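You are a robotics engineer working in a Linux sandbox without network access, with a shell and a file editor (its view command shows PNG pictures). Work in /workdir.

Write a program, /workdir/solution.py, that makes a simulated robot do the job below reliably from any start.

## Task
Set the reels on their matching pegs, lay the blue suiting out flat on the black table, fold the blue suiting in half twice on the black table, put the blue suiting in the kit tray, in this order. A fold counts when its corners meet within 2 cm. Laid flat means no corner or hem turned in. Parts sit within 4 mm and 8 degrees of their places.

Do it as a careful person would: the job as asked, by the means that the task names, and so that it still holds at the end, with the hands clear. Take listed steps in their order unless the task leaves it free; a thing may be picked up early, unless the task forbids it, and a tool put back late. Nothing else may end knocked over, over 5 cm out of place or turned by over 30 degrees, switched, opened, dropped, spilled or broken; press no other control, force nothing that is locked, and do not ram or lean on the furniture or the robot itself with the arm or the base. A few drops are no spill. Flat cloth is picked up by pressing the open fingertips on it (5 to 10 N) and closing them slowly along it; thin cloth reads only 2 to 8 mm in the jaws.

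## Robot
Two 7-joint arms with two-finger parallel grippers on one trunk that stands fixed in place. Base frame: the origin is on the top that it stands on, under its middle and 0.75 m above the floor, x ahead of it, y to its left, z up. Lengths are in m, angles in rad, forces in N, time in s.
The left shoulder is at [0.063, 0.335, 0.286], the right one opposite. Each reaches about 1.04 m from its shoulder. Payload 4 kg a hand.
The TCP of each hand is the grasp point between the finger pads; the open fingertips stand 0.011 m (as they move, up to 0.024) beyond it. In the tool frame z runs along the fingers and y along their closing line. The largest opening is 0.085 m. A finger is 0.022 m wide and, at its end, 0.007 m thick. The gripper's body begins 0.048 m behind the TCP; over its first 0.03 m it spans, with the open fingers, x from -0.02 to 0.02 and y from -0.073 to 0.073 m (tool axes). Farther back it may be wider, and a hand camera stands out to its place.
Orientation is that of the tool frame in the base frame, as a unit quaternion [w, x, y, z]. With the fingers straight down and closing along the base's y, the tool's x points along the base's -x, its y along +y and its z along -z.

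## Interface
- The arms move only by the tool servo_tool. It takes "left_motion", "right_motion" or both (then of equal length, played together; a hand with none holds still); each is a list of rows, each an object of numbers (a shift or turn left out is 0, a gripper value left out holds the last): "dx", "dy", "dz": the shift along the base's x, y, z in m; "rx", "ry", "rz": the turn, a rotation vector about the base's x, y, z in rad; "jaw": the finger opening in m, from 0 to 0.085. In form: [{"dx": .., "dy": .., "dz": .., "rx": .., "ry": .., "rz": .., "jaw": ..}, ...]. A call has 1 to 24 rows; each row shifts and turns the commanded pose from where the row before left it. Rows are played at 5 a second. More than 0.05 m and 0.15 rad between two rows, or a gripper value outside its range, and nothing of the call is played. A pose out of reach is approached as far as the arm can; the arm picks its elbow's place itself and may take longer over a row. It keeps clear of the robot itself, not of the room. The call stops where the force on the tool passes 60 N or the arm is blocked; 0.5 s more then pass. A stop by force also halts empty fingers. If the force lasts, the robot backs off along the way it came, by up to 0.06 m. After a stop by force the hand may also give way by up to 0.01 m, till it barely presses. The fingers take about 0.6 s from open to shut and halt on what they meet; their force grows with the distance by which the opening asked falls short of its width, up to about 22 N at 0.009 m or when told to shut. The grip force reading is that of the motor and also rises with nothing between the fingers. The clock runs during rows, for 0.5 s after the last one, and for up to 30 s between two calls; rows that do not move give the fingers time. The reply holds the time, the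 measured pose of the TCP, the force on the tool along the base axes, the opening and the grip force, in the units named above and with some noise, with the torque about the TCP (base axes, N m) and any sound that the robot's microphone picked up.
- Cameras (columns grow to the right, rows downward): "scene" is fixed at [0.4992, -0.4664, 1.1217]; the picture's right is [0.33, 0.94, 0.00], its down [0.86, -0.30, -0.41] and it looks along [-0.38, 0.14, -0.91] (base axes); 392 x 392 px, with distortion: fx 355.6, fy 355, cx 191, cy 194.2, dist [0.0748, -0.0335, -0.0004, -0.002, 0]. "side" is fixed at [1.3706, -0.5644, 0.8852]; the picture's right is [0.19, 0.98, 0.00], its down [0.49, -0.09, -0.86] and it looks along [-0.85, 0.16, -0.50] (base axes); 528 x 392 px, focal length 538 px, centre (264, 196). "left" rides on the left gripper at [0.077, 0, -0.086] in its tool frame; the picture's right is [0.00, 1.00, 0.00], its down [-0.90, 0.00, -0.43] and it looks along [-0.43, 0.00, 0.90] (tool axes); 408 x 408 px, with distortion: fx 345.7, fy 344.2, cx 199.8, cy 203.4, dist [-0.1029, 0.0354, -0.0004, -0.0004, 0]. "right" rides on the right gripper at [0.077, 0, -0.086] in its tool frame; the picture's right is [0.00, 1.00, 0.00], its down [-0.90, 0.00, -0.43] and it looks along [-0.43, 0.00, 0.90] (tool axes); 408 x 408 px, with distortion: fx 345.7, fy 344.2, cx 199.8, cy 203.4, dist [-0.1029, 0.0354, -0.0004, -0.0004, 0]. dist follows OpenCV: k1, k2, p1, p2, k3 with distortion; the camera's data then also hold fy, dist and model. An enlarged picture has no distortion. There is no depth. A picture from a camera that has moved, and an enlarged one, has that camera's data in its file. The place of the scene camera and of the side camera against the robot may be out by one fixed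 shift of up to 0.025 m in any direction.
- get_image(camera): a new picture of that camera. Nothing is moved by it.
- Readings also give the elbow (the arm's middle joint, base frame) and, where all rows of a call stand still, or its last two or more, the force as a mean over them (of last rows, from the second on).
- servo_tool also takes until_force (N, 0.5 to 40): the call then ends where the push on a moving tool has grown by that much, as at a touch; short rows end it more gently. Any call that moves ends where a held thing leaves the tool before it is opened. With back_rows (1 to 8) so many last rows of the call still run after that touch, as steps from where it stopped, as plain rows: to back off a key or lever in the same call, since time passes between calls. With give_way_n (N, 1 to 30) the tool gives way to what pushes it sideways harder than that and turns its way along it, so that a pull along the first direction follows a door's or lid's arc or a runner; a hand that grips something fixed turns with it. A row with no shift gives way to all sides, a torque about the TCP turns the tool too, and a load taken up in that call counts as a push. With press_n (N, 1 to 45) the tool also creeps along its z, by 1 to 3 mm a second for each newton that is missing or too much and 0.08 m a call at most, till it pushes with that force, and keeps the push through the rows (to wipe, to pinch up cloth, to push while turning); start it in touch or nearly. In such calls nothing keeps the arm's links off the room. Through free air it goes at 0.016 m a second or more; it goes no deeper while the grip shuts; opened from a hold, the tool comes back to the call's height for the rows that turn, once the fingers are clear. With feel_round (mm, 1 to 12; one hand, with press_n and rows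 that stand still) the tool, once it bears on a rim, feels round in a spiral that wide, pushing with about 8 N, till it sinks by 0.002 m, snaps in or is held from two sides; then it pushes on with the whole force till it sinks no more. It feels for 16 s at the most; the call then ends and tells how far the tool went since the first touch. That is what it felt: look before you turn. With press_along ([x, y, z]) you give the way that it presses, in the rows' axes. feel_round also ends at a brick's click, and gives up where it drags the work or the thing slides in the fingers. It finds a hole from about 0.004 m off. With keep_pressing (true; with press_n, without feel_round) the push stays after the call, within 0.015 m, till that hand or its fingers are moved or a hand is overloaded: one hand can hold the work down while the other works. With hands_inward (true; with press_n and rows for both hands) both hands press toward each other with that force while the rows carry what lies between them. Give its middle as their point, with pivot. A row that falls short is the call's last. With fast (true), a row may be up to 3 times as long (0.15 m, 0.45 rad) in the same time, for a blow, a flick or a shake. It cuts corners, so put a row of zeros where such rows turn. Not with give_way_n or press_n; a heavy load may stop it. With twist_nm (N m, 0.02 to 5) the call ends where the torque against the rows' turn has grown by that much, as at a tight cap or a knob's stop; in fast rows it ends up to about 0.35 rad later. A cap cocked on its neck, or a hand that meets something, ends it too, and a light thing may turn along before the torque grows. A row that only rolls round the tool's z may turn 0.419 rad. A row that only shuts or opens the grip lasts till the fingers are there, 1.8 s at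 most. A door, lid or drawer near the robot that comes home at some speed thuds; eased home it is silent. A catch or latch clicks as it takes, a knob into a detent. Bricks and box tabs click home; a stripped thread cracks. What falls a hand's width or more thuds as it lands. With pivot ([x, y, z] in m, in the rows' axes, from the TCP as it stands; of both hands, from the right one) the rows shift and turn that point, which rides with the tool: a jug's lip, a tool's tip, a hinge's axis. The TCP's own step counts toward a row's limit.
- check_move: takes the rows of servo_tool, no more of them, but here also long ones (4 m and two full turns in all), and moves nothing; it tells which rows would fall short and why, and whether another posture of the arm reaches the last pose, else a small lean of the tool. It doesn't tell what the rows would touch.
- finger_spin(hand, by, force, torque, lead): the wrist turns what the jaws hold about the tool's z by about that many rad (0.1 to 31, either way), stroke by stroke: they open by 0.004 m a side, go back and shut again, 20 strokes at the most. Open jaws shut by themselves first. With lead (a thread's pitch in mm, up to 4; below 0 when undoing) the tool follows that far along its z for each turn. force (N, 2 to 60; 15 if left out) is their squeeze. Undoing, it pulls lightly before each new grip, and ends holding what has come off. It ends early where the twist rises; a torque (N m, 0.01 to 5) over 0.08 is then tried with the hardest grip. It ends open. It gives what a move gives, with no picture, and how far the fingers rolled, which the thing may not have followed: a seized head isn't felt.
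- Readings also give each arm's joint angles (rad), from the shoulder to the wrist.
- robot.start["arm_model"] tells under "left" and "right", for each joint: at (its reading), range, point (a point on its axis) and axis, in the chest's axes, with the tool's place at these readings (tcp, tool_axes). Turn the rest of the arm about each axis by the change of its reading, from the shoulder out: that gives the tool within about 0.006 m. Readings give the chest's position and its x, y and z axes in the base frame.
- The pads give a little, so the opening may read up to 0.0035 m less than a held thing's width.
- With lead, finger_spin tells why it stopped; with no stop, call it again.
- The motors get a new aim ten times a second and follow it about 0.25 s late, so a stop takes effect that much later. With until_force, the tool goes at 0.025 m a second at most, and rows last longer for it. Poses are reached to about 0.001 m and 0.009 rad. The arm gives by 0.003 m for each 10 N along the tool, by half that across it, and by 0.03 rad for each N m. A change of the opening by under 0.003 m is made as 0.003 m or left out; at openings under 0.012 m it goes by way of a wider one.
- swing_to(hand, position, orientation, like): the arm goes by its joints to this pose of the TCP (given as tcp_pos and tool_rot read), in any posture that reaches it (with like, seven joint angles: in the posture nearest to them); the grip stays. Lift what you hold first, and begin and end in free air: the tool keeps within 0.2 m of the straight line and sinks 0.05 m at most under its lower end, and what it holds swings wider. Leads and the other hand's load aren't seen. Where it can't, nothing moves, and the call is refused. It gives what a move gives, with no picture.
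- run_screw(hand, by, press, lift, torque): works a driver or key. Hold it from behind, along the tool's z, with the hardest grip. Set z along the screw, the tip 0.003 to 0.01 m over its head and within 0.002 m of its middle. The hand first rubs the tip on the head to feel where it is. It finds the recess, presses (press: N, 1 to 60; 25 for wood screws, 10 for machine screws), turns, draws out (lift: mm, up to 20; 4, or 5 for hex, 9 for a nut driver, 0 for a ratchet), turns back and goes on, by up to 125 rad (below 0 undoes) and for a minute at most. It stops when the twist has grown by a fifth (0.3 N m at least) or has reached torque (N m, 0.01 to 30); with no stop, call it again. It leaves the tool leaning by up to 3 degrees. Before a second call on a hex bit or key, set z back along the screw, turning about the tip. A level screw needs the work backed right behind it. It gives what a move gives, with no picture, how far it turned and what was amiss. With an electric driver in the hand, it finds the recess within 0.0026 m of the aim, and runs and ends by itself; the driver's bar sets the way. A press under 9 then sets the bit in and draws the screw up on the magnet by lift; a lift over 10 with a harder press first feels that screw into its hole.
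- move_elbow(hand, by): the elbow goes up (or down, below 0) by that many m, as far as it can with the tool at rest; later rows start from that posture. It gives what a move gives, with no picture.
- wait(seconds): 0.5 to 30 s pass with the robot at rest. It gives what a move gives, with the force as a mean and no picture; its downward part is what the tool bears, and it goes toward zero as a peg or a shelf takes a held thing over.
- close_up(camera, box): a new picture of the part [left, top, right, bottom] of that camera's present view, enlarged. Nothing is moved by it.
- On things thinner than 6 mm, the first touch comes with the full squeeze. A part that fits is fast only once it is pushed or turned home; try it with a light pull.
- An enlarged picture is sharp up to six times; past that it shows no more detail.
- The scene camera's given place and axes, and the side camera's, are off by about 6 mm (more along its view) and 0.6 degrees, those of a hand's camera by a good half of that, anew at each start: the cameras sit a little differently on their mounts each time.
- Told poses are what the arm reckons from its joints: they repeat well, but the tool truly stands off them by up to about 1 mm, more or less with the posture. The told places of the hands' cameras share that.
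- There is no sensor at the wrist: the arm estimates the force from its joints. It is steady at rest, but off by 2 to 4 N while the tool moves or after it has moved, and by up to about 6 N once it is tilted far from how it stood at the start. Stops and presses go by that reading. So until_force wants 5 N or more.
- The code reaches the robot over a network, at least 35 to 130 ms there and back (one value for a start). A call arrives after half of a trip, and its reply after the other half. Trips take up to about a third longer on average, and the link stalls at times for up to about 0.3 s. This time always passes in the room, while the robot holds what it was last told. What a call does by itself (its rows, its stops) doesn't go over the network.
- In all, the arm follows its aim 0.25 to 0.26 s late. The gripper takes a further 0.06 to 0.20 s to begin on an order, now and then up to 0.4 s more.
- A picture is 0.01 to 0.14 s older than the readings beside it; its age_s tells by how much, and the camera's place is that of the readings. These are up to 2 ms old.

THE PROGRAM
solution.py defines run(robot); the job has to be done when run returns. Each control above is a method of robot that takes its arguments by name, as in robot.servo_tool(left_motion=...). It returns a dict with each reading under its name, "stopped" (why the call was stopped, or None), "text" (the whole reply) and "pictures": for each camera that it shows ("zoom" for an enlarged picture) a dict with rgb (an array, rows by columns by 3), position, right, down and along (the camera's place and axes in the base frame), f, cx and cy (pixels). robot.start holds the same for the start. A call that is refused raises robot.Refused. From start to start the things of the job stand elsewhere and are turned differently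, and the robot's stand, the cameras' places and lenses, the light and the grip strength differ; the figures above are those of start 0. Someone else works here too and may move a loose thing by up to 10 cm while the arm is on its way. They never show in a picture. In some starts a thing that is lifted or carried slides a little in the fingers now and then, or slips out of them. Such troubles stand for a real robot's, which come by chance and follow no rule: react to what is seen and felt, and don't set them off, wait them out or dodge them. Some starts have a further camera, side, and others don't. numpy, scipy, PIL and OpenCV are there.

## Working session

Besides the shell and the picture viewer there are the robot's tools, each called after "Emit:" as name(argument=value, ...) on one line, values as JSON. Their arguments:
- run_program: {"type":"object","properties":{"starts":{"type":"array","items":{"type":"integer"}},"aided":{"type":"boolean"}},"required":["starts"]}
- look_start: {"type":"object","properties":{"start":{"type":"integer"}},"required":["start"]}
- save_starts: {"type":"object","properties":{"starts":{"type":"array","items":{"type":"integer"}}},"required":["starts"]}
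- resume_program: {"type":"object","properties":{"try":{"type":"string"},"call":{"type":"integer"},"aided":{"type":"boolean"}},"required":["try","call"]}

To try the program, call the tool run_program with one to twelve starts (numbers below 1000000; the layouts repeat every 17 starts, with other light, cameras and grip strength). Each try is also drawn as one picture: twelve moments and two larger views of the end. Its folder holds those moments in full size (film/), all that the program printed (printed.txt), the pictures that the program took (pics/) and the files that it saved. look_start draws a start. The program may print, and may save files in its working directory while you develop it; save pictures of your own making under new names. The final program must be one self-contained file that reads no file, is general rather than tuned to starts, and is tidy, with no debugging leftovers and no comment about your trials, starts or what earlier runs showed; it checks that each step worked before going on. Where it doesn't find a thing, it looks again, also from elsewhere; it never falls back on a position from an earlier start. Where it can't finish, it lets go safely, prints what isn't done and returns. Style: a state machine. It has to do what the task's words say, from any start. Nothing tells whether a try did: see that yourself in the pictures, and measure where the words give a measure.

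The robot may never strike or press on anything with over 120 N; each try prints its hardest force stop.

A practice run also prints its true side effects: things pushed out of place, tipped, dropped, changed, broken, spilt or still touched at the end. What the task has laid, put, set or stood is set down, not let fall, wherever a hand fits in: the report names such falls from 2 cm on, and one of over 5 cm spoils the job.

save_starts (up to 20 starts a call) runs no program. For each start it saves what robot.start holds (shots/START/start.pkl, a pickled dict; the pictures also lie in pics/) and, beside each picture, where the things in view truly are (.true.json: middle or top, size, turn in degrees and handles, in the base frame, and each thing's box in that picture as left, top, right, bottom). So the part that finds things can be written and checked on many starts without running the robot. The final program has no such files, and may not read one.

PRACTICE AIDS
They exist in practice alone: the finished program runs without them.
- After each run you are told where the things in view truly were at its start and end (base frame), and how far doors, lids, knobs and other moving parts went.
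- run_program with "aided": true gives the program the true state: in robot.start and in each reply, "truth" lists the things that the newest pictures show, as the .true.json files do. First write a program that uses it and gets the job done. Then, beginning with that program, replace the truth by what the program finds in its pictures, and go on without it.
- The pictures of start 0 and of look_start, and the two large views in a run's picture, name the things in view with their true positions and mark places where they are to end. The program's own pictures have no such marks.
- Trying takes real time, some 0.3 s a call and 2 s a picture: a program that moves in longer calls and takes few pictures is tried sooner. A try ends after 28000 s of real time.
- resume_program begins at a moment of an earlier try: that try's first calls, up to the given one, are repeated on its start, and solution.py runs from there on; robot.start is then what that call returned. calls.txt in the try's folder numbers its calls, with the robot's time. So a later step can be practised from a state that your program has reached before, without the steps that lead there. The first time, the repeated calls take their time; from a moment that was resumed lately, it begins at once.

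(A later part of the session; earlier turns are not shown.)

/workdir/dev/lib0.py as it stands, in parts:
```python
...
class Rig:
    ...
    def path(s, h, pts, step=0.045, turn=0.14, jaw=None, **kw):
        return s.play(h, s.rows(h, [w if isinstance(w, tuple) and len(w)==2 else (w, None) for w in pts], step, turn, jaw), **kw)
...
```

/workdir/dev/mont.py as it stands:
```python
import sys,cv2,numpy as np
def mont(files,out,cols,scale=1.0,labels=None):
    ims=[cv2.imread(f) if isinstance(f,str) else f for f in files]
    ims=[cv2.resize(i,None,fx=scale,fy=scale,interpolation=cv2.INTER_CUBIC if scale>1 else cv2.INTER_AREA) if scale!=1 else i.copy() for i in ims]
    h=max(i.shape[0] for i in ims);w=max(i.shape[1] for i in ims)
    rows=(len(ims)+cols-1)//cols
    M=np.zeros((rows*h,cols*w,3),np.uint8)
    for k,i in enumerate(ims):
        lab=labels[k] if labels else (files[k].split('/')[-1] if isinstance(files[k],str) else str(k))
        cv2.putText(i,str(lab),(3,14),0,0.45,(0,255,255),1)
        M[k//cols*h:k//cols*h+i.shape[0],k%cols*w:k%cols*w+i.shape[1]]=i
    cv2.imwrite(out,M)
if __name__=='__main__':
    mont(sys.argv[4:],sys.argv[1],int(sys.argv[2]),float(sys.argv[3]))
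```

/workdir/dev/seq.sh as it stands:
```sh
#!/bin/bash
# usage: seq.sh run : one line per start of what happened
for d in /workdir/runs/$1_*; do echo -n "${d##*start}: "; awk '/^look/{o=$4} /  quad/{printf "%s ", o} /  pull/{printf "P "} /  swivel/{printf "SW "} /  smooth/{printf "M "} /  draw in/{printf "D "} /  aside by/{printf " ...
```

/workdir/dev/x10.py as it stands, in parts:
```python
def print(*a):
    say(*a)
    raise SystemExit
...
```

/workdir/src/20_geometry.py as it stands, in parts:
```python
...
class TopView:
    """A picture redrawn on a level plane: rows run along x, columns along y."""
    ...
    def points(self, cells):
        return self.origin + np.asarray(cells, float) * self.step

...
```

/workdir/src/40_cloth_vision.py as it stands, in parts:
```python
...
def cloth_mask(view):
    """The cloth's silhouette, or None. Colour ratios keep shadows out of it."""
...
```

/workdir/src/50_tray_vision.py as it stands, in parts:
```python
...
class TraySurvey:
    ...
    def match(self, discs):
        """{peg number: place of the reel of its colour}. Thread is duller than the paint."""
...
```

Emit:
run_program(starts=[601,602,603,604,605,606,607,608,609,610,611,612])

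```text
start 601: the program ran to its end; ended at 527 s after 254 calls; force stops 0; side effects: none; picture: runs/065_start601/film.png
truly, at the start (base frame, m): kit tray middle [0.183, -0.093, 0.02], turned 179.0 degrees; cream thread reel middle [0.134, -0.022, 0.031], turned 179.0 degrees; teal thread reel middle [0.239, -0.032, 0.031], turned 179.0 degrees; orange thread reel middle [0.224, -0.114, 0.031], turned 179.0 degrees; purple thread reel middle [0.126, -0.104, 0.031], turned 179.0 degrees; blue suiting middle [0.063, -0.809, 0.013], its own corners [[-0.022, -0.846, 0.0], [0.011, -0.722, 0.0], [0.032, -0.721, 0.002], [0.159, -0.913, 0.0]], 33% lying open; black table top [-0.057, -0.229, 0.0], turned 90.0 degrees; kit tray top [0.183, -0.063, 0.005], turned 179.0 degrees
truly, at the end (base frame, m): kit tray middle [0.183, -0.093, 0.02], turned 179.0 degrees; cream thread reel middle [0.264, -0.207, 0.031], turned 179.0 degrees; teal thread reel middle [0.208, -0.205, 0.031], turned 170.0 degrees; orange thread reel middle [0.153, -0.204, 0.031], turned 170.0 degrees; purple thread reel middle [0.098, -0.204, 0.031], turned 179.0 degrees; blue suiting middle [0.183, -0.068, 0.01], its own corners [[0.268, -0.113, 0.005], [0.261, -0.135, 0.005], [0.263, -0.129, 0.006], [0.246, -0.131, 0.007]], 27% lying open; black table top [-0.057, -0.229, 0.0], turned 90.0 degrees; kit tray top [0.183, -0.063, 0.005], turned 179.0 degrees
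survey_tray: the pegs don't show
done

start 602: the program ran to its end; ended at 408 s after 210 calls; force stops 0; side effects: none; picture: runs/065_start602/film.png
truly, at the start (base frame, m): kit tray middle [0.19, -0.018, 0.02], turned -174.0 degrees; cream thread reel middle [0.133, 0.046, 0.031], turned -174.0 degrees; teal thread reel middle [0.238, 0.05, 0.031], turned -174.0 degrees; orange thread reel middle [0.234, -0.033, 0.031], turned -174.0 degrees; purple thread reel middle [0.136, -0.036, 0.031], turned -174.0 degrees; blue suiting middle [0.013, -0.764, 0.014], its own corners [[-0.054, -0.803, 0.0], [-0.077, -0.708, 0.022], [-0.045, -0.712, 0.002], [0.139, -0.829, 0.0]], 29% lying open; black table top [-0.057, -0.128, 0.0], turned 90.0 degrees; kit tray top [0.187, 0.012, 0.005], turned -174.0 degrees
truly, at the end (base frame, m): kit tray middle [0.19, -0.018, 0.02], turned -174.0 degrees; cream thread reel middle [0.285, -0.121, 0.031], turned -173.0 degrees; teal thread reel middle [0.23, -0.126, 0.031], turned -166.0 degrees; orange thread reel middle [0.176, -0.132, 0.031], turned -172.0 degrees; purple thread reel middle [0.121, -0.138, 0.031], turned -164.0 degrees; blue suiting middle [0.189, 0.007, 0.007], its own corners [[0.272, -0.044, 0.005], [0.269, -0.052, 0.006], [0.272, -0.051, 0.006], [0.262, -0.051, 0.007]], 26% lying open; black table top [-0.057, -0.128, 0.0], turned 90.0 degrees; kit tray top [0.187, 0.012, 0.005], turned -174.0 degrees
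done

start 603: the program ran to its end; ended at 504 s after 253 calls; force stops 0; side effects: none; picture: runs/065_start603/film.png
truly, at the start (base frame, m): kit tray middle [0.21, -0.091, 0.02], turned 165.0 degrees; cream thread reel middle [0.181, -0.01, 0.031], turned 165.0 degrees; teal thread reel middle [0.28, -0.045, 0.031], turned 165.0 degrees; orange thread reel middle [0.246, -0.121, 0.031], turned 165.0 degrees; purple thread reel middle [0.153, -0.088, 0.031], turned 165.0 degrees; blue suiting middle [0.03, -0.778, 0.014], its own corners [[-0.055, -0.815, 0.008], [-0.048, -0.7, 0.02], [-0.013, -0.707, 0.0], [0.144, -0.828, 0.0]], 27% lying open; black table top [-0.057, -0.128, 0.0], turned 90.0 degrees; kit tray top [0.218, -0.061, 0.005], turned 165.0 degrees
truly, at the end (base frame, m): kit tray middle [0.21, -0.091, 0.02], turned 165.0 degrees; cream thread reel middle [0.26, -0.22, 0.031], turned 165.0 degrees; teal thread reel middle [0.208, -0.206, 0.031], turned 165.0 degrees; orange thread reel middle [0.155, -0.192, 0.031], turned 165.0 degrees; purple thread reel middle [0.101, -0.177, 0.031], turned 165.0 degrees; blue suiting middle [0.217, -0.067, 0.007], its own corners [[0.278, -0.147, 0.006], [0.269, -0.146, 0.007], [0.275, -0.15, 0.005], [0.276, -0.15, 0.006]], 27% lying open; black table top [-0.057, -0.128, 0.0], turned 90.0 degrees; kit tray top [0.218, -0.061, 0.005], turned 165.0 degrees
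done

start 604: the program ran to its end; ended at 579 s after 278 calls; force stops 0; side effects: none; picture: runs/065_start604/film.png
truly, at the start (base frame, m): kit tray middle [0.235, -0.069, 0.02], turned -9.0 degrees; cream thread reel middle [0.274, -0.146, 0.031], turned -9.0 degrees; teal thread reel middle [0.171, -0.122, 0.031], turned -9.0 degrees; orange thread reel middle [0.196, -0.043, 0.031], turned -9.0 degrees; purple thread reel middle [0.292, -0.065, 0.031], turned -9.0 degrees; blue suiting middle [0.091, -0.721, 0.015], its own corners [[0.005, -0.743, 0.01], [0.025, -0.647, 0.023], [0.046, -0.659, 0.004], [0.21, -0.792, 0.0]], 28% lying open; kit tray top [0.23, -0.099, 0.005], turned -9.0 degrees
truly, at the end (base frame, m): kit tray middle [0.235, -0.069, 0.02], turned -8.0 degrees; cream thread reel middle [0.169, 0.054, 0.031], turned -10.0 degrees; teal thread reel middle [0.224, 0.045, 0.031], turned -9.0 degrees; orange thread reel middle [0.279, 0.037, 0.031], turned -9.0 degrees; purple thread reel middle [0.332, 0.029, 0.031], turned -9.0 degrees; blue suiting middle [0.235, -0.102, 0.007], its own corners [[0.305, -0.172, 0.006], [0.301, -0.178, 0.006], [0.298, -0.18, 0.008], [0.302, -0.174, 0.005]], 27% lying open; black table top [-0.057, -0.128, 0.0], turned 90.0 degrees; kit tray top [0.23, -0.099, 0.005], turned -8.0 degrees
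done

start 605: the program ran to its end; ended at 624 s after 309 calls; force stops 0; side effects: none; picture: runs/065_start605/film.png
truly, at the start (base frame, m): kit tray middle [0.232, -0.001, 0.02], turned 5.0 degrees; cream thread reel middle [0.289, -0.066, 0.031], turned 5.0 degrees; teal thread reel middle [0.183, -0.068, 0.031], turned 5.0 degrees; orange thread reel middle [0.189, 0.015, 0.031], turned 5.0 degrees; purple thread reel middle [0.287, 0.016, 0.031], turned 5.0 degrees; blue suiting middle [0.02, -0.748, 0.014], its own corners [[-0.062, -0.771, 0.0], [-0.028, -0.649, 0.0], [-0.01, -0.704, 0.012], [0.107, -0.856, 0.0]], 30% lying open; black table top [-0.057, -0.129, 0.0], turned 90.0 degrees; kit tray top [0.235, -0.032, 0.005], turned 5.0 degrees
truly, at the end (base frame, m): kit tray middle [0.232, -0.001, 0.02], turned 5.0 degrees; cream thread reel middle [0.139, 0.102, 0.031], turned 6.0 degrees; teal thread reel middle [0.193, 0.108, 0.031], turned 6.0 degrees; orange thread reel middle [0.248, 0.113, 0.031], turned 10.0 degrees; purple thread reel middle [0.304, 0.118, 0.031], turned 6.0 degrees; blue suiting middle [0.237, -0.033, 0.007], its own corners [[0.321, -0.088, 0.006], [0.319, -0.083, 0.006], [0.313, -0.093, 0.007], [0.321, -0.09, 0.007]], 27% lying open; black table top [-0.057, -0.129, 0.0], turned 90.0 degrees; kit tray top [0.235, -0.032, 0.005], turned 5.0 degrees
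done

start 606: the program ran to its end; ended at 493 s after 248 calls; force stops 0; side effects: none; picture: runs/065_start606/film.png
truly, at the start (base frame, m): kit tray middle [0.227, -0.012, 0.02], turned -5.0 degrees; cream thread reel middle [0.271, -0.086, 0.031], turned -5.0 degrees; teal thread reel middle [0.167, -0.07, 0.031], turned -5.0 degrees; orange thread reel middle [0.187, 0.011, 0.031], turned -5.0 degrees; purple thread reel middle [0.284, -0.005, 0.031], turned -5.0 degrees; blue suiting middle [0.1, -0.777, 0.016], its own corners [[0.011, -0.791, 0.001], [0.039, -0.688, 0.0], [0.064, -0.714, 0.003], [0.182, -0.885, 0.003]], 27% lying open; black table top [-0.057, -0.128, 0.0], turned 90.0 degrees; kit tray top [0.225, -0.043, 0.005], turned -5.0 degrees
truly, at the end (base frame, m): kit tray middle [0.227, -0.013, 0.02], turned -5.0 degrees; cream thread reel middle [0.154, 0.106, 0.031], turned -5.0 degrees; teal thread reel middle [0.208, 0.101, 0.031], turned -5.0 degrees; orange thread reel middle [0.264, 0.096, 0.031], turned -4.0 degrees; purple thread reel middle [0.318, 0.093, 0.031], turned -5.0 degrees; blue suiting middle [0.226, -0.046, 0.007], its own corners [[0.292, -0.115, 0.005], [0.294, -0.117, 0.006], [0.298, -0.117, 0.006], [0.291, -0.114, 0.007]], 27% lying open; black table top [-0.057, -0.128, 0.0], turned 90.0 degrees; kit tray top [0.225, -0.043, 0.005], turned -5.0 degrees
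done

start 607: the program ran to its end; ended at 413 s after 211 calls; force stops 0; side effects: none; picture: runs/065_start607/film.png
truly, at the start (base frame, m): kit tray middle [0.235, -0.017, 0.02], turned -169.0 degrees; cream thread reel middle [0.173, 0.042, 0.031], turned -169.0 degrees; teal thread reel middle [0.277, 0.054, 0.031], turned -169.0 degrees; orange thread reel middle [0.28, -0.029, 0.031], turned -169.0 degrees; purple thread reel middle [0.182, -0.039, 0.031], turned -169.0 degrees; blue suiting middle [0.078, -0.797, 0.014], its own corners [[-0.003, -0.819, 0.0], [0.004, -0.716, 0.0], [0.021, -0.757, 0.008], [0.194, -0.855, 0.0]], 28% lying open; black table top [-0.057, -0.129, 0.0], turned 90.0 degrees; kit tray top [0.229, 0.013, 0.005], turned -169.0 degrees
truly, at the end (base frame, m): kit tray middle [0.235, -0.017, 0.02], turned -169.0 degrees; cream thread reel middle [0.336, -0.111, 0.031], turned -168.0 degrees; teal thread reel middle [0.283, -0.122, 0.031], turned -169.0 degrees; orange thread reel middle [0.229, -0.131, 0.031], turned -167.0 degrees; purple thread reel middle [0.175, -0.142, 0.031], turned -169.0 degrees; blue suiting middle [0.232, 0.01, 0.007], its own corners [[0.319, -0.037, 0.005], [0.317, -0.041, 0.006], [0.322, -0.035, 0.006], [0.313, -0.035, 0.007]], 27% lying open; black table top [-0.057, -0.129, 0.0], turned 90.0 degrees; kit tray top [0.229, 0.013, 0.005], turned -169.0 degrees
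done

start 608: the program ran to its end; ended at 515 s after 253 calls; force stops 0; side effects: none; picture: runs/065_start608/film.png
truly, at the start (base frame, m): kit tray middle [0.204, -0.096, 0.02], turned -172.0 degrees; cream thread reel middle [0.144, -0.034, 0.031], turned -172.0 degrees; teal thread reel middle [0.249, -0.027, 0.031], turned -172.0 degrees; orange thread reel middle [0.248, -0.11, 0.031], turned -172.0 degrees; purple thread reel middle [0.15, -0.116, 0.031], turned -172.0 degrees; blue suiting middle [0.028, -0.827, 0.015], its own corners [[-0.064, -0.821, 0.001], [0.007, -0.726, 0.0], [0.001, -0.757, 0.011], [0.103, -0.94, -0.003]], 28% lying open; black table top [-0.057, -0.128, 0.0], turned 90.0 degrees; kit tray top [0.2, -0.066, 0.005], turned -172.0 degrees
truly, at the end (base frame, m): kit tray middle [0.204, -0.096, 0.02], turned -172.0 degrees; cream thread reel middle [0.303, -0.195, 0.031], turned -171.0 degrees; teal thread reel middle [0.248, -0.202, 0.031], turned -170.0 degrees; orange thread reel middle [0.194, -0.211, 0.031], turned -169.0 degrees; purple thread reel middle [0.139, -0.219, 0.031], turned -171.0 degrees; blue suiting middle [0.199, -0.068, 0.007], its own corners [[0.286, -0.125, 0.005], [0.283, -0.126, 0.006], [0.287, -0.113, 0.006], [0.275, -0.123, 0.007]], 27% lying open; black table top [-0.057, -0.128, 0.0], turned 90.0 degrees; kit tray top [0.2, -0.066, 0.005], turned -172.0 degrees
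done

start 609: the program ran to its end; ended at 563 s after 275 calls; force stops 0; side effects: none; picture: runs/065_start609/film.png
truly, at the start (base frame, m): kit tray middle [0.193, -0.047, 0.02], turned 8.0 degrees; cream thread reel middle [0.252, -0.11, 0.031], turned 8.0 degrees; teal thread reel middle [0.147, -0.116, 0.031], turned 8.0 degrees; orange thread reel middle [0.149, -0.033, 0.031], turned 8.0 degrees; purple thread reel middle [0.247, -0.028, 0.031], turned 8.0 degrees; blue suiting middle [0.05, -0.819, 0.014], its own corners [[-0.032, -0.841, 0.003], [-0.031, -0.749, 0.012], [-0.005, -0.76, 0.01], [0.165, -0.864, 0.001]], 28% lying open; black table top [-0.057, -0.128, 0.0], turned 90.0 degrees; kit tray top [0.197, -0.077, 0.005], turned 8.0 degrees
truly, at the end (base frame, m): kit tray middle [0.193, -0.047, 0.02], turned 8.0 degrees; cream thread reel middle [0.097, 0.053, 0.031], turned 15.0 degrees; teal thread reel middle [0.151, 0.06, 0.031], turned 9.0 degrees; orange thread reel middle [0.206, 0.068, 0.031], turned 9.0 degrees; purple thread reel middle [0.259, 0.076, 0.031], turned 15.0 degrees; blue suiting middle [0.207, -0.076, 0.007], its own corners [[0.295, -0.121, 0.006], [0.293, -0.129, 0.005], [0.287, -0.134, 0.006], [0.293, -0.123, 0.005]], 27% lying open; black table top [-0.057, -0.128, 0.0], turned 90.0 degrees; kit tray top [0.198, -0.077, 0.005], turned 8.0 degrees
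done

start 610: the program ran to its end; ended at 400 s after 202 calls; force stops 0; side effects: none; picture: runs/065_start610/film.png
truly, at the start (base frame, m): kit tray middle [0.219, -0.066, 0.02], turned 11.0 degrees; cream thread reel middle [0.281, -0.125, 0.031], turned 11.0 degrees; teal thread reel middle [0.177, -0.137, 0.031], turned 11.0 degrees; orange thread reel middle [0.174, -0.054, 0.031], turned 11.0 degrees; purple thread reel middle [0.272, -0.044, 0.031], turned 11.0 degrees; blue suiting middle [0.103, -0.827, 0.013], its own corners [[0.011, -0.819, 0.0], [0.063, -0.729, 0.0], [0.069, -0.783, 0.008], [0.19, -0.947, -0.003]], 32% lying open; black table top [-0.057, -0.128, 0.0], turned 90.0 degrees; kit tray top [0.225, -0.096, 0.005], turned 11.0 degrees
truly, at the end (base frame, m): kit tray middle [0.219, -0.065, 0.02], turned 11.0 degrees; cream thread reel middle [0.116, 0.029, 0.031], turned 13.0 degrees; teal thread reel middle [0.17, 0.04, 0.031], turned 13.0 degrees; orange thread reel middle [0.224, 0.05, 0.031], turned 13.0 degrees; purple thread reel middle [0.278, 0.061, 0.031], turned 12.0 degrees; blue suiting middle [0.227, -0.097, 0.007], its own corners [[0.315, -0.145, 0.006], [0.311, -0.145, 0.005], [0.309, -0.148, 0.011], [0.314, -0.145, 0.007]], 27% lying open; black table top [-0.057, -0.128, 0.0], turned 90.0 degrees; kit tray top [0.224, -0.095, 0.005], turned 11.0 degrees
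done

start 611: the program ran to its end; ended at 506 s after 251 calls; force stops 0; side effects: none; picture: runs/065_start611/film.png
truly, at the start (base frame, m): kit tray middle [0.234, -0.107, 0.02], turned 1.0 degrees; cream thread reel middle [0.286, -0.176, 0.031], turned 1.0 degrees; teal thread reel middle [0.18, -0.17, 0.031], turned 1.0 degrees; orange thread reel middle [0.192, -0.088, 0.031], turned 1.0 degrees; purple thread reel middle [0.29, -0.094, 0.031], turned 1.0 degrees; blue suiting middle [0.037, -0.708, 0.012], its own corners [[-0.043, -0.736, 0.0], [-0.028, -0.631, 0.0], [0.005, -0.647, 0.034], [0.156, -0.796, 0.0]], 35% lying open; black table top [-0.057, -0.129, 0.0], turned 90.0 degrees; kit tray top [0.235, -0.137, 0.005], turned 1.0 degrees
truly, at the end (base frame, m): kit tray middle [0.234, -0.107, 0.02], turned 1.0 degrees; cream thread reel middle [0.148, 0.003, 0.031], turned 1.0 degrees; teal thread reel middle [0.203, 0.005, 0.031], turned 2.0 degrees; orange thread reel middle [0.259, 0.005, 0.031], turned 2.0 degrees; purple thread reel middle [0.313, 0.007, 0.031], turned 1.0 degrees; blue suiting middle [0.236, -0.145, 0.007], its own corners [[0.315, -0.203, 0.005], [0.316, -0.205, 0.006], [0.317, -0.206, 0.007], [0.301, -0.21, 0.007]], 26% lying open; black table top [-0.057, -0.129, 0.0], turned 90.0 degrees; kit tray top [0.235, -0.137, 0.005], turned 1.0 degrees
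done

start 612: the program ran to its end; ended at 401 s after 201 calls; force stops 0; side effects: none; picture: runs/065_start612/film.png
truly, at the start (base frame, m): kit tray middle [0.19, -0.056, 0.02], turned -4.0 degrees; cream thread reel middle [0.235, -0.129, 0.031], turned -4.0 degrees; teal thread reel middle [0.131, -0.114, 0.031], turned -4.0 degrees; orange thread reel middle [0.149, -0.033, 0.031], turned -4.0 degrees; purple thread reel middle [0.246, -0.048, 0.031], turned -4.0 degrees; blue suiting middle [0.043, -0.79, 0.013], its own corners [[-0.052, -0.8, 0.0], [-0.028, -0.708, 0.0], [0.006, -0.696, 0.003], [0.137, -0.892, 0.0]], 33% lying open; black table top [-0.057, -0.128, 0.0], turned 90.0 degrees; kit tray top [0.188, -0.087, 0.005], turned -4.0 degrees
truly, at the end (base frame, m): kit tray middle [0.19, -0.058, 0.02], turned -3.0 degrees; cream thread reel middle [0.115, 0.059, 0.031], turned -12.0 degrees; teal thread reel middle [0.169, 0.056, 0.031], turned -3.0 degrees; orange thread reel middle [0.224, 0.052, 0.031], turned -4.0 degrees; purple thread reel middle [0.279, 0.05, 0.031], turned -4.0 degrees; blue suiting middle [0.19, -0.092, 0.007], its own corners [[0.259, -0.162, 0.005], [0.259, -0.163, 0.006], [0.265, -0.16, 0.006], [0.26, -0.153, 0.007]], 26% lying open; black table top [-0.057, -0.128, 0.0], turned 90.0 degrees; kit tray top [0.188, -0.088, 0.005], turned -3.0 degrees
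done
```

```bash
cd /workdir && cp -r src src_bak_065 && bash dev/seq.sh 065; cat runs/065_start601/log.txt | grep -v '^look' | cut -c1-220
```

```text
601: None P None W None A None M None A None W None FLAT D <survey_tray: the pegs don't show 427.8> t=526.6
602: None P None s None FLAT D t=408.3
603: None P None s D None SW None A None W None M None FLAT t=504.0
604: None P None s None s D None W D None SW None W None FLAT t=578.7
605: None P None s None A None W None A None s None A None s None FLAT D t=623.5
606: None P None s None SW None A None s None A None FLAT t=492.5
607: None P D None s None FLAT t=412.6
608: None P None s None W None M None W None FLAT D t=514.5
609: None P None s D None SW None W D None M None SW None W None FLAT t=562.7
610: None P None s None FLAT t=399.6
611: None P None W None A None M None A None M None A None W None FLAT t=505.9
612: None P None s None FLAT t=400.9
in hand 1 [[0.5, -0.9]] disc [-0.5, 0.3] gap 0.0346 t 23.8
in hand 0 [[0.1, -0.8]] disc [-0.5, 0.7] gap 0.035 t 36.8
in hand 2 [[-2.3, -0.5]] disc [-0.8, 0.3] gap 0.0346 t 52.2
in hand 3 [[-0.1, -1.4]] disc [-0.7, 0.4] gap 0.035 t 68.2
  quad [0.188, 0.172, 0.173, 0.161] 0.019 dents [] area 0.33 margin 0.202 False
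  pull [0.0015]
  quad [0.228, 0.3, 0.309, 0.288] 0.013 dents [] area 0.859 margin 0.03 False
  pair score 0.854 hem 0.94 [1.0, 1.0] True best 0.854 facing [-1.0, -0.3] stalls 0 left [0.073, -0.506] [50.0, 38.0]
  spread [0.0019, 0.0019] span 0.233 True t 131.5
  back [-0.087, 0.0]
  quad [0.275, 0.287, 0.284, 0.292] 0.003 dents [([0.06, -0.46], 0.014)] area 0.915 margin 0.005 True
  aside by -0.117
  quad [0.276, 0.291, 0.274, 0.295] 0.003 dents [([0.07, -0.57], 0.012)] area 0.912 margin 0.006 True
  smooth [0.069, -0.571] 0.012 [-0.7, 0.72] [44.0, 0.0, 3.0]
  quad [0.277, 0.291, 0.275, 0.292] 0.004 dents [] area 0.909 margin 0.007 False
  aside by 0.11
  quad [0.271, 0.297, 0.277, 0.294] 0.005 dents [([0.07, -0.47], 0.017)] area 0.912 margin 0.002 True
  pair score 2.0 hem 0.85 [0.8, 1.0] True best 2.0 facing [-1.0, -0.1] stalls 0 left [0.103, -0.504] [58.0, 30.0]
  spread [0.0019, 0.0015] span 0.223 True t 220.1
  back [-0.097, -0.034]
  quad [0.295, 0.289, 0.292, 0.297] 0.003 dents [] area 0.977 margin 0.015 True
  FLAT
  edge [0.3752, 0.376, 0.3764] 259.2
  felt True 0.3799 seen 0.376 [2.4, 1.6, -0.7] 266.9
  hem {'left': [401.0, -419.0], 'right': [399.0, -708.0]}
  gaps [0.0015, 0.0015] [[1.6, -2.0, 1.0], [-1.8, 1.1, 0.1]] 296.1
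  hem {'left': [350.0, -417.0], 'right': [370.0, -691.0]}
  aside 0.006 315.1 [[0.3, -0.7, 0.9], [-1.1, 1.9, 0.5]]
  strip [0.146, 0.299, 0.145, 0.301] [0.008, 0.003, 0.007] 0.498
  strip [0.297, 0.144, 0.302, 0.149] [0.008, 0.004, 0.011] 0.499
  hem {'left': [396.0, -421.0], 'right': [397.0, -567.0]}
  gaps [0.0015, 0.0015] [[0.6, -2.2, -0.9], [-2.0, 0.4, 6.0]] 371.6
  hem {'left': [377.0, -435.0], 'right': [369.0, -581.0]}
  aside -0.012 389.8 [[1.2, -2.7, -1.0], [-1.2, 2.8, -0.5]]
  draw in 0.001
  packet [0.151, 0.149, 0.147, 0.146] [0.008, 0.004, 0.007] 0.252 t 414.2
survey_tray: the pegs don't show 427.8
  hem {'right': [400.0, -584.0]}
  gaps [0.0023] [[-2.5, 0.5, 7.9]] 482.9
  force [-2.0, 0.6, 0.2]
  in tray [-0.001, -0.004] [0.158, 0.142, 0.145, 0.152] [0.009, 0.006, 0.009] 0.253 t 516.9
  in tray [-0.002, -0.006] [0.16, 0.142, 0.144, 0.15] [0.01, 0.005, 0.006] 0.251 t 516.9
  in tray [0.0, -0.004] [0.153, 0.142, 0.149, 0.152] [0.007, 0.006, 0.005] 0.253 t 516.9
{'locate_tray': 2, 'survey_tray': 5, 'take_reel': 4, 'set_reel': 4, 'judge_spread': 7, 'pull_open': 1, 'spread': 2, 'draw_back': 2, 'smooth': 2, 'move_aside': 2, 'gauge_camera': 1, 'feel_edge': 1, 'push_out': 2, 'take_he
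```

```bash
cd /workdir && cat > dev/ry.py <<'EOF'
# reel yaw over the pictures
import sys,pickle,glob,numpy as np
from scipy.spatial.transform import Rotation as R
for run in sys.argv[1:]:
  for r in sorted(glob.glob('/workdir/runs/%s_*'%run)):
    try: L=pickle.load(open(r+'/log.pkl','rb'))
    except Exception: continue
    last={}; out=[]
    for e in L[:20]:
        w,x,y,z=e['tcp']['left'][1]; yaw,tilt,roll=np.degrees(R.from_matrix(R.from_quat([x,y,z,w]).as_matrix()@np.diag([-1.,1,-1])).as_euler('ZYX'))
        for t in e['truth'] or []:
            if 'reel' in t['name']:
                n=t['name'][0]; a=t.get('turn_deg',t.get('turn'))
                if a is None: print(t); sys.exit()
                if t['middle'][2]>0.04: out.append('%s hold(%d,%d) gap %.1f in hand %+.0f'%(n,yaw,tilt,e['tcp']['left'][2]*1000,(a-last[n][0]+180)%360-180)); last[n]=(last[n][0],True)
                elif n in last and last[n][1]: out.append('%s set %+.0f;'%(n,(a-last[n][0]+180)%360-180)); last[n]=(a,False)
                else: last[n]=(a,False)
    print(r[-3:],' '.join(out))
EOF
python dev/ry.py 062 064
```

```text
{'name': 'cream thread reel', 'centre': [0.133, 0.046, 0.031], 'size': [0.035, 0.035, 0.052], 'yaw': -174.0, 'tilt': 0, 'foot_top_z': [0.005, 0.057]}
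```

```bash
cd /workdir && sed -i "s/t.get('turn_deg',t.get('turn'))/t['yaw']/; s/t\['middle'\]/t['centre']/" dev/ry.py && python dev/ry.py 062 064
```

```text
551 o hold(179,0) gap 34.8 in hand +1 o set +1; p hold(179,0) gap 34.8 in hand +0 p set +0; t hold(-179,0) gap 34.8 in hand +1 t set +2; c hold(-179,0) gap 34.8 in hand +1 c set +1;
552 o hold(-179,0) gap 33.4 in hand +0 o set +0; p hold(-179,0) gap 33.4 in hand +0 p set +0; t hold(179,0) gap 33.4 in hand +0 t set +0; c hold(-179,0) gap 33.4 in hand +0 c set +0;
553 o hold(-179,0) gap 34.0 in hand -5 o set -6; p hold(180,0) gap 34.4 in hand +0 p set -1; t hold(-179,0) gap 34.4 in hand +0 t set -1; c hold(180,0) gap 34.4 in hand +0 c set -1;
554 o hold(-179,0) gap 34.8 in hand +1 o set +2; p hold(179,0) gap 34.8 in hand +0 p set +1; t hold(-179,0) gap 34.8 in hand +1 t set +2; c hold(179,0) gap 34.8 in hand +0 c set +0;
555 o hold(180,0) gap 34.7 in hand +0 o set -1; p hold(180,0) gap 34.7 in hand -1 p set -1; t hold(-179,0) gap 34.7 in hand +0 t set -1; c hold(-179,0) gap 34.7 in hand -1 c set -1;
556 o hold(179,0) gap 34.3 in hand -1 o set +0; p hold(-179,0) gap 34.3 in hand +0 p set +2; t hold(179,0) gap 34.3 in hand +0 t set +1; c hold(179,0) gap 34.3 in hand -1 c set +0;
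557 o hold(179,0) gap 34.6 in hand +1 o set +2; p hold(179,0) gap 34.6 in hand +1 p set +1; t hold(180,0) gap 34.6 in hand +1 t set +2; c hold(179,0) gap 34.6 in hand +0 c set +1;
558 o hold(179,0) gap 34.3 in hand +0 o set +1; p hold(-179,0) gap 34.3 in hand +3 p set +3; t hold(180,0) gap 34.3 in hand +0 t set +1; c hold(180,0) gap 34.3 in hand +0 c set +1;
559 o hold(-179,0) gap 34.0 in hand +1 o set +2; p hold(179,0) gap 34.3 in hand +0 p set +1; t hold(-179,0) gap 34.3 in hand +0 t set +1; c hold(179,0) gap 34.3 in hand +0 c set +0;
560 o hold(-179,0) gap 34.8 in hand +1 o set +1; p hold(179,0) gap 34.8 in hand +0 p set +0; t hold(179,0) gap 34.8 in hand +0 t set +0; t hold(-179,0) gap 34.8 in hand +1 t set +1; c hold(-179,0) gap 34.8 in hand +0 c set +0;
561 o hold(-179,0) gap 33.9 in hand -14 o set -13; p hold(179,0) gap 34.7 in hand +0 p set -1; t hold(179,0) gap 34.7 in hand +0 t set +0; c hold(180,0) gap 34.7 in hand +0 c set +0;
562 o hold(180,0) gap 34.8 in hand +0 o set +0; p hold(-179,0) gap 34.8 in hand +0 p set +0; t hold(179,0) gap 34.8 in hand -1 t set -1; c hold(179,0) gap 34.8 in hand +0 c set +1;
563 o hold(179,0) gap 35.0 in hand +0 o set +0; p hold(-179,0) gap 35.0 in hand +0 p set +0; t hold(180,0) gap 35.0 in hand +0 t set +0; c hold(-149,-10) gap 33.8 in hand -12 c set -13;
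564 o hold(179,0) gap 34.5 in hand -1 o set -2; p hold(179,0) gap 34.5 in hand -1 p set -1; t hold(179,0) gap 34.5 in hand -1 t set -3; c hold(179,0) gap 34.5 in hand -1 c set -1;
565 o hold(-179,0) gap 34.7 in hand +0 o set +0; p hold(-179,0) gap 34.7 in hand +0 p set +0; t hold(-179,0) gap 34.7 in hand +1 t set +0; c hold(-179,0) gap 34.7 in hand +0 c set +0;
566 o hold(180,0) gap 33.9 in hand +4 o set +5; p hold(-179,0) gap 34.5 in hand +1 p set +1; t hold(180,0) gap 34.5 in hand +1 t set +1; c hold(179,0) gap 34.5 in hand +1 c set +2;
567 o hold(-179,0) gap 34.7 in hand +0 o set +0; p hold(179,0) gap 34.7 in hand -1 p set -1; t hold(179,0) gap 34.3 in hand -7 t set -8; c hold(179,0) gap 34.3 in hand -7 c set -8;
568 o hold(-179,0) gap 35.0 in hand +0 o set +1; p hold(-179,0) gap 35.0 in hand +0 p set +1; t hold(-179,0) gap 35.0 in hand +1 t set +2; c hold(179,0) gap 35.0 in hand +1 c set +1;
569 o hold(-120,-11) gap 33.6 in hand +0 o set +0;
570 o hold(179,0) gap 34.4 in hand -1 o set -2; p hold(179,0) gap 34.4 in hand -1 p set -2; t hold(179,0) gap 34.4 in hand -1 t set -1; c hold(180,0) gap 34.4 in hand -1 c set -2;
571 o hold(179,0) gap 34.7 in hand +0 o set +0; p hold(-179,0) gap 34.7 in hand +2 p set +2; t hold(-179,0) gap 34.7 in hand +1 t set +2; c hold(180,0) gap 34.7 in hand +0 c set +1;
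572 o hold(179,0) gap 34.7 in hand +0 o set +0; p hold(179,0) gap 34.7 in hand +0 p set +0; t hold(-179,0) gap 34.7 in hand +0 t set -1; c hold(-179,0) gap 34.3 in hand -7 c set -8;
573 o hold(179,0) gap 34.3 in hand +0 o set +1; p hold(-179,0) gap 34.3 in hand +1 p set +1; t hold(179,0) gap 34.1 in hand +1 t set +2; c hold(179,0) gap 34.3 in hand +0 c set +1;
574 o hold(179,0) gap 34.3 in hand +1 o set +1; p hold(179,0) gap 34.3 in hand +1 p set +1; t hold(179,0) gap 34.0 in hand +4 t set +5; c hold(-179,0) gap 33.5 in hand +7 c set +7;
```

```bash
cd /workdir && cat > dev/pu.py <<'EOF'
# usage: pu.py run starts : (unaided) strip, packet on table, hem look, tray
import sys,pickle,glob,re
sys.path.insert(0,'/workdir/dev')
from mont import mont
exec(''.join(open(f).read() for f in sorted(glob.glob('/workdir/src/*.py'))))
ims=[];lab=[]
def tv(e,c,z,size=0.24):
    v=TopView(e['pic'],c,size,z,0.0008)
    return np.ascontiguousarray((255*(np.clip(v.rgb/np.percentile(v.rgb,97),0,1))**0.8).astype(np.uint8)[...,::-1])
for s in sys.argv[2].split(','):
    r='/workdir/runs/%s_start%s'%(sys.argv[1],s)
    L=pickle.load(open(r+'/log.pkl','rb'))
    ks=[k for k,e in enumerate(L) if 'cloth' in e]
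    k=ks[-1]
    ims.append(tv(L[k],L[k]['cloth']['centre'],0.002)); lab.append(s+' table')
    h=[k for k,e in enumerate(L) if e['tag']=='hem'][-1]
    ims.append(cv2.resize(np.ascontiguousarray(L[h]['pic']['rgb'][...,::-1]),(300,300),interpolation=cv2.INTER_AREA)); lab.append('hem')
    for j in (1,3):
        e=L[h+j]; v=TopView(e['pic'],e['tcp']['left'][0],0.4,0.005); m=cloth_mask(v)
        ims.append(tv(e,v.points(ndimage.center_of_mass(m)),0.006)); lab.append('tray')
mont(ims,'/workdir/view/a.png',4,1.0,lab)
EOF
python dev/pu.py 065 601,608,611,603
```

```text
(no output)
```

View /workdir/view/a.png

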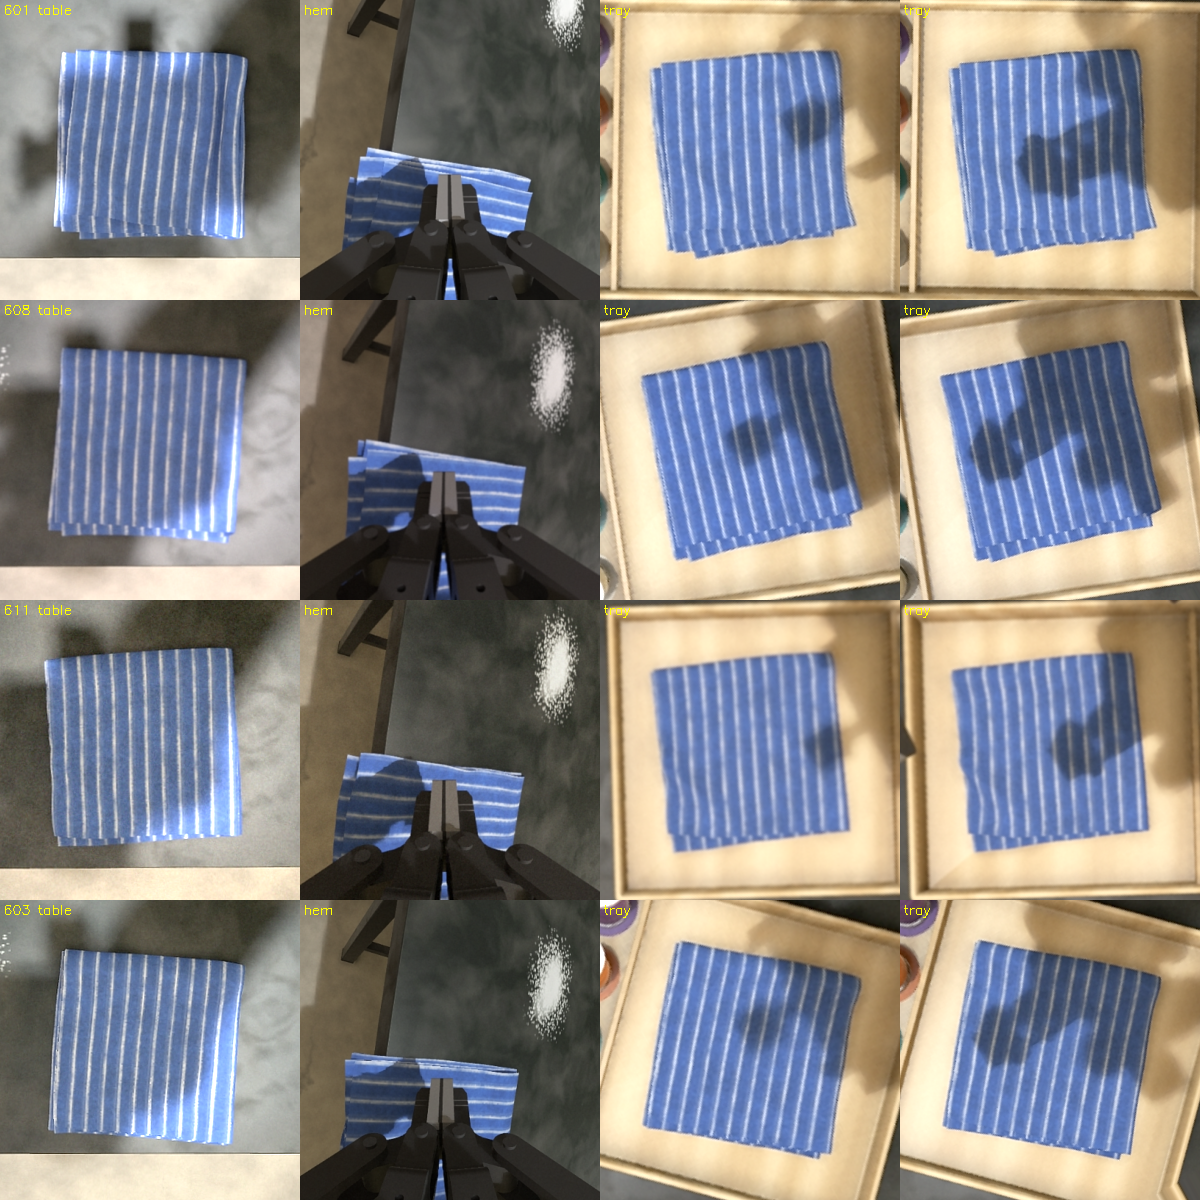

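```bash
cd /workdir && cat > dev/ry2.py <<'EOF'
import sys,pickle,glob,numpy as np
from scipy.spatial.transform import Rotation as R
rows=[]
for run in sys.argv[1:]:
  for r in sorted(glob.glob('/workdir/runs/%s_*'%run)):
    try: L=pickle.load(open(r+'/log.pkl','rb'))
    except Exception: continue
    last={}; out=[]; rel=None
    for e in L[:16]:
        w,x,y,z=e['tcp']['left'][1]; yaw,tilt,roll=np.degrees(R.from_matrix(R.from_quat([x,y,z,w]).as_matrix()@np.diag([-1.,1,-1])).as_euler('ZYX'))
        for t in e['truth'] or []:
            if 'reel' in t['name']:
                n=t['name'][0]; a=t['yaw']
                if t['centre'][2]>0.04 and n in last: rows.append((round((last[n]-yaw)%30),r[-3:],round((a-last[n]+180)%360-180),round(e['tcp']['left'][2]*1000,1)))
                else: last[n]=a
import itertools
for k,g in itertools.groupby(sorted(rows),key=lambda x:x[0]): print(k,' '.join('%+d'%x[2] for x in g))
EOF
python dev/ry2.py 039 055 059 062 064
```

```text
1 +0 +0 +0 +1 +0 +1 +1 +1 +0 +0 +1 +1
3 -1 -1 +0 +0 -1 +0 +0 +5 +0 +0 +0 +0 -1 +0 +0 +0
5 +0 +1 +1 +7 +1 +1 +1 +10 +0 +0 +1 +1 +0 +0 +1 +2
6 +0 +0 +1 +1 +0 +1 +1 +1 +0 +0 +1 +1
8 +1 +1 +1 +1 +0 +0 +0 +1 +0 +0 +1 +1 +0 +0 +0 +0 +0 +1 +1 +1 +0 +0 +0 +3 +1 +1 +4 +7
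9 +0 +1 +1 +1 +0 +0 +0 +1 +1 +1 +1 +4
11 +0 +0 +0 +1 +0 +0 +0 +1 +0 +0 +0 +1 +0 +1 +1 +1 -1 -1 +0 +0 +0 +0 +0 +1 +0 +0 +1 +1
15 +0 +0 +0 +0 +0 +0 +0 +0 +0
21 +0 +0 -5 +0 +0 +0
22 -1 -1 -1 +0 -1 -1 -1 -1 +0 +0 -1 -1 -1 +0 -1 -1 -1 -1 -1 -1 -1 -1
25 +0 +0 +0
26 -8 -1 -1 -1 +0 +0 +0 +0 -10 +0 +0 +1 -1 -1 +0 +0 +0 +1 +1 -1 -1 +0 +0 -14 +0 +0 +0 -7 +0
28 +0 +0 +1 +1 +0 +0 +0 +0 +0 +0 +0 +0 +0 +0 +0 +1
29 +0 +0 +0 +1 +0 +0 +0 +0 -1 +0 +0 +0 -5 +0 +0 +1 +0 +0 +0 +0 -12 +0 +0 +0 -7 -7 -1 +0
```

```bash
cd /workdir && cat > dev/ch.py <<'EOF'
# chain of errors: strip (as laid, after turning), packet on table, tray
import sys,glob,re,numpy as np
for run in sys.argv[1:]:
  for r in sorted(glob.glob('/workdir/runs/%s_*'%run)):
    T=open(r+'/log.txt').read().split('\n')
    idx=[i for i,l in enumerate(T) if l.startswith('   T flat')]+[len(T)]
    for a,b in zip(idx,idx[1:]):
        seg=T[a:b]
        g=lambda tag:[np.array(eval(re.match(r'   T \w+ (\[\[.*?\]\])',m).group(1))) for m in seg if m.startswith('   T '+tag)]
        S,P,Y=g('strip'),g('packet'),g('tray')
        if not S: continue
        f=lambda C:'L%-9s R%-9s'%((C[2]-C[3])[:2].tolist(),(C[1]-C[0])[:2].tolist())
        mx=lambda C:int(np.linalg.norm(C[:,None]-C[None],axis=-1).max())
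        rel=lambda C:str((C[:,:2]-C[0,:2])[1:].tolist()).replace(' ','')
        sl=[m for m in seg if m.startswith('  strip')]
        print(r[-3:],f(S[0]),re.findall(r'\[.*?\]',sl[0])[1],'| turned',f(S[-1]),'| table',(mx(P[0]),rel(P[0])) if P else '','| tray',mx(Y[0]) if Y else '')
EOF
python dev/ch.py 055 059 062 064 | sed 's/0\.00//g; s/0\.0//g'
```

```text
510 L[-5, -21] R[-4, -6]  [4, 2, 5] | turned L[-21, 3]  R[-6, 5]   | table (137, '[[31,64],[-104,87],[-5,11]]') | tray 
511 L[2, -10]  R[-4, -1]  [6, 4, 5] | turned L[-9, -4]  R[-3, 6]   | table (8, '[[-1,-2],[-5,4],[3,5]]') | tray 11
512 L[-12, 5]  R[-3, 9]   [6, 5, 1] | turned L[3, 12]   R[8, 3]    | table  | tray 
513 L[-4, -4]  R[1, -1]   [4, 2, 2] | turned L[-5, 3]   R[-3, 0]   | table (9, '[[3,-2],[2,7],[7,4]]') | tray 11
515 L[-9, 2]   R[-1, 2]   [4, 3, ] | turned L[1, 10]   R[2, 2]    | table (11, '[[0,1],[0,11],[2,2]]') | tray 10
516 L[-7, 5]   R[0, 11]   [6, 3, 2] | turned L[4, 8]    R[9, 2]    | table (16, '[[-12,-2],[-3,11],[-1,4]]') | tray 12
517 L[-5, 4]   R[1, 11]   [4, 2, 1] | turned L[3, 5]    R[11, 0]   | table (16, '[[-13,-9],[-6,-3],[-6,-4]]') | tray 
518 L[-9, 5]   R[-1, 3]   [6, 3, 1] | turned L[4, 10]   R[3, 1]    | table  | tray 
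519 L[2, -3]   R[-1, 2]   [3, 2, ] | turned L[-4, -2]  R[-1, 4]   | table (7, '[[-1,-1],[-5,3],[2,6]]') | tray 10
520 L[-1, 2]   R[4, 5]    [5, 2, 2] | turned L[1, 1]    R[5, -3]   | table (19, '[[-7,-5],[0,8],[-5,14]]') | tray 19
521 L[-4, -2]  R[2, 7]    [4, 2, 1] | turned L[-3, 4]   R[6, -1]   | table (11, '[[-4,0],[-1,11],[3,8]]') | tray 10
539 L[3, -6]   R[0, -6]   [3, 3, 2] | turned L[-5, -4]  R[-6, 0]   | table (9, '[[3,0],[-2,-7],[4,-4]]') | tray 13
540 L[3, 5]    R[2, 4]    [3, 2, 2] | turned L[5, -2]   R[3, -1]   | table (17, '[[-8,-8],[-4,-5],[-10,5]]') | tray 18
542 L[-2, -1]  R[-1, -5]  [4, 3, 1] | turned L[-3, 2]   R[-5, 1]   | table (5, '[[3,-1],[1,0],[4,-3]]') | tray 7
544 L[2, -1]   R[0, -2]   [5, 1, 1] | turned L[-2, -1]  R[-1, -1]  | table  | tray 
545 L[6, -1]   R[0, 1]    [3, 3, 3] | turned L[0, -6]   R[0, 0]    | table (7, '[[-2,-2],[-4,-6],[0,-2]]') | tray 10
547 L[1, -4]   R[-3, -8]  [3, 3, 3] | turned L[-5, -1]  R[-8, 2]   | table (5, '[[2,-2],[1,-1],[5,-2]]') | tray 7
548 L[1, -10]  R[-6, -5]  [6, 3, 1] | turned L[-11, 0]  R[-6, 7]   | table (9, '[[5,2],[-2,1],[7,1]]') | tray 13
549 L[3, -6]   R[-1, -2]  [3, 2, 2] | turned L[-6, -4]  R[-2, 2]   | table (14, '[[-1,0],[-7,-12],[2,-8]]') | tray 14
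551 L[-8, -1]  R[-2, -2]  [5, 4, 1] | turned L[-1, 8]   R[-3, 3]   | table (8, '[[1,0],[-1,6],[3,-1]]') | tray 7
552 L[-4, 0]   R[-7, -3]  [4, 2, 1] | turned L[-1, 2]   R[-2, 6]   | table (14, '[[-10,-10],[-9,-6],[-7,-6]]') | tray 16
553 L[-11, 2]  R[-3, 3]   [4, 2, 3] | turned L[2, 12]   R[4, 4]    | table (18, '[[-5,-3],[3,13],[3,1]]') | tray 
554 L[-1, -1]  R[-10, 1]  [3, 2, 1] | turned L[-1, 0]   R[1, 11]   | table (6, '[[-3,1],[-3,2],[1,5]]') | tray 7
555 L[-23, -8] R[-26, -9] [7, 3, ] | turned L[-23, -8] R[-26, -9] | table  | tray 
555 L[-4, -3]  R[-5, -2]  [5, 2, 2] | turned L[-2, 4]   R[-3, 7]   | table (6, '[[2,3],[0,5],[3,-1]]') | tray 7
556 L[-2, 5]   R[-3, 6]   [4, 3, 2] | turned L[4, 2]    R[6, 3]    | table (18, '[[-14,-12],[-5,-5],[-8,-6]]') | tray 37
557 L[14, 9]   R[-14, -7] [7, 4, 1] | turned L[14, 9]   R[-14, -7] | table  | tray 
558 L[-11, -7] R[-9, -1]  [4, 4, 2] | turned L[-7, 10]  R[-2, 10]  | table (15, '[[1,9],[-4,14],[5,2]]') | tray 18
559 L[-3, -7]  R[-3, 0]   [4, 2, 3] | turned L[-8, 2]   R[0, 2]    | table (16, '[[-11,-12],[-7,-5],[-5,-7]]') | tray 54
560 L[-5, -1]  R[1, 1]    [4, 2, 1] | turned L[-2, 4]   R[1, 0]    | table (6, '[[0,0],[-2,6],[2,1]]') | tray 9
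561 L[-3, 2]   R[-4, 0]   [3, 2, 1] | turned L[0, 2]    R[-1, 5]   | table (13, '[[-8,-11],[-6,-3],[-6,-7]]') | tray 15
562 L[2, -6]   R[-4, -1]  [7, 3, 5] | turned L[-6, -1]  R[-2, 5]   | table (5, '[[-3,3],[-5,0],[0,2]]') | tray 7
563 L[2, 1]    R[-7, -4]  [4, 3, 9] | turned L[0, -3]   R[-4, 9]   | table (15, '[[-8,-9],[-8,-13],[-7,-10]]') | tray 21
566 L[-3, -5]  R[-8, -3]  [6, 4, 1] | turned L[-5, 4]   R[-3, 9]   | table (11, '[[2,8],[-5,0],[3,-3]]') | tray 15
567 L[1, -16]  R[-15, -11] [11, 3, 7] | turned L[-16, 0]  R[-10, 16] | table  | tray 
567 L[14, -5]  R[-14, -11] [9, 5, 3] | turned L[-9, -16] R[-10, 15] | table  | tray 
568 L[4, -8]   R[-16, -6] [7, 3, 3] | turned L[-9, -4]  R[-6, 17]  | table (12, '[[0,9],[-6,-2],[2,1]]') | tray 
570 L[0, -2]   R[-1, -3]  [3, 5, ] | turned L[-3, 0]   R[-2, 1]   | table (10, '[[0,-2],[-1,4],[5,7]]') | tray 10
572 L[8, -4]   R[1, 1]    [4, 3, ] | turned L[-2, -9]  R[0, 0]    | table (11, '[[-3,-3],[-3,-1],[2,7]]') | tray 10
573 L[-3, 0]   R[-6, -6]  [6, 3, 1] | turned L[-1, 3]   R[-6, 7]   | table (13, '[[-5,-13],[-4,-4],[-5,-9]]') | tray 14
574 L[2, -7]   R[-11, -6] [7, 4, 3] | turned L[-7, -2]  R[-5, 11]  | table (11, '[[0,2],[0,8],[7,8]]') | tray 8
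```

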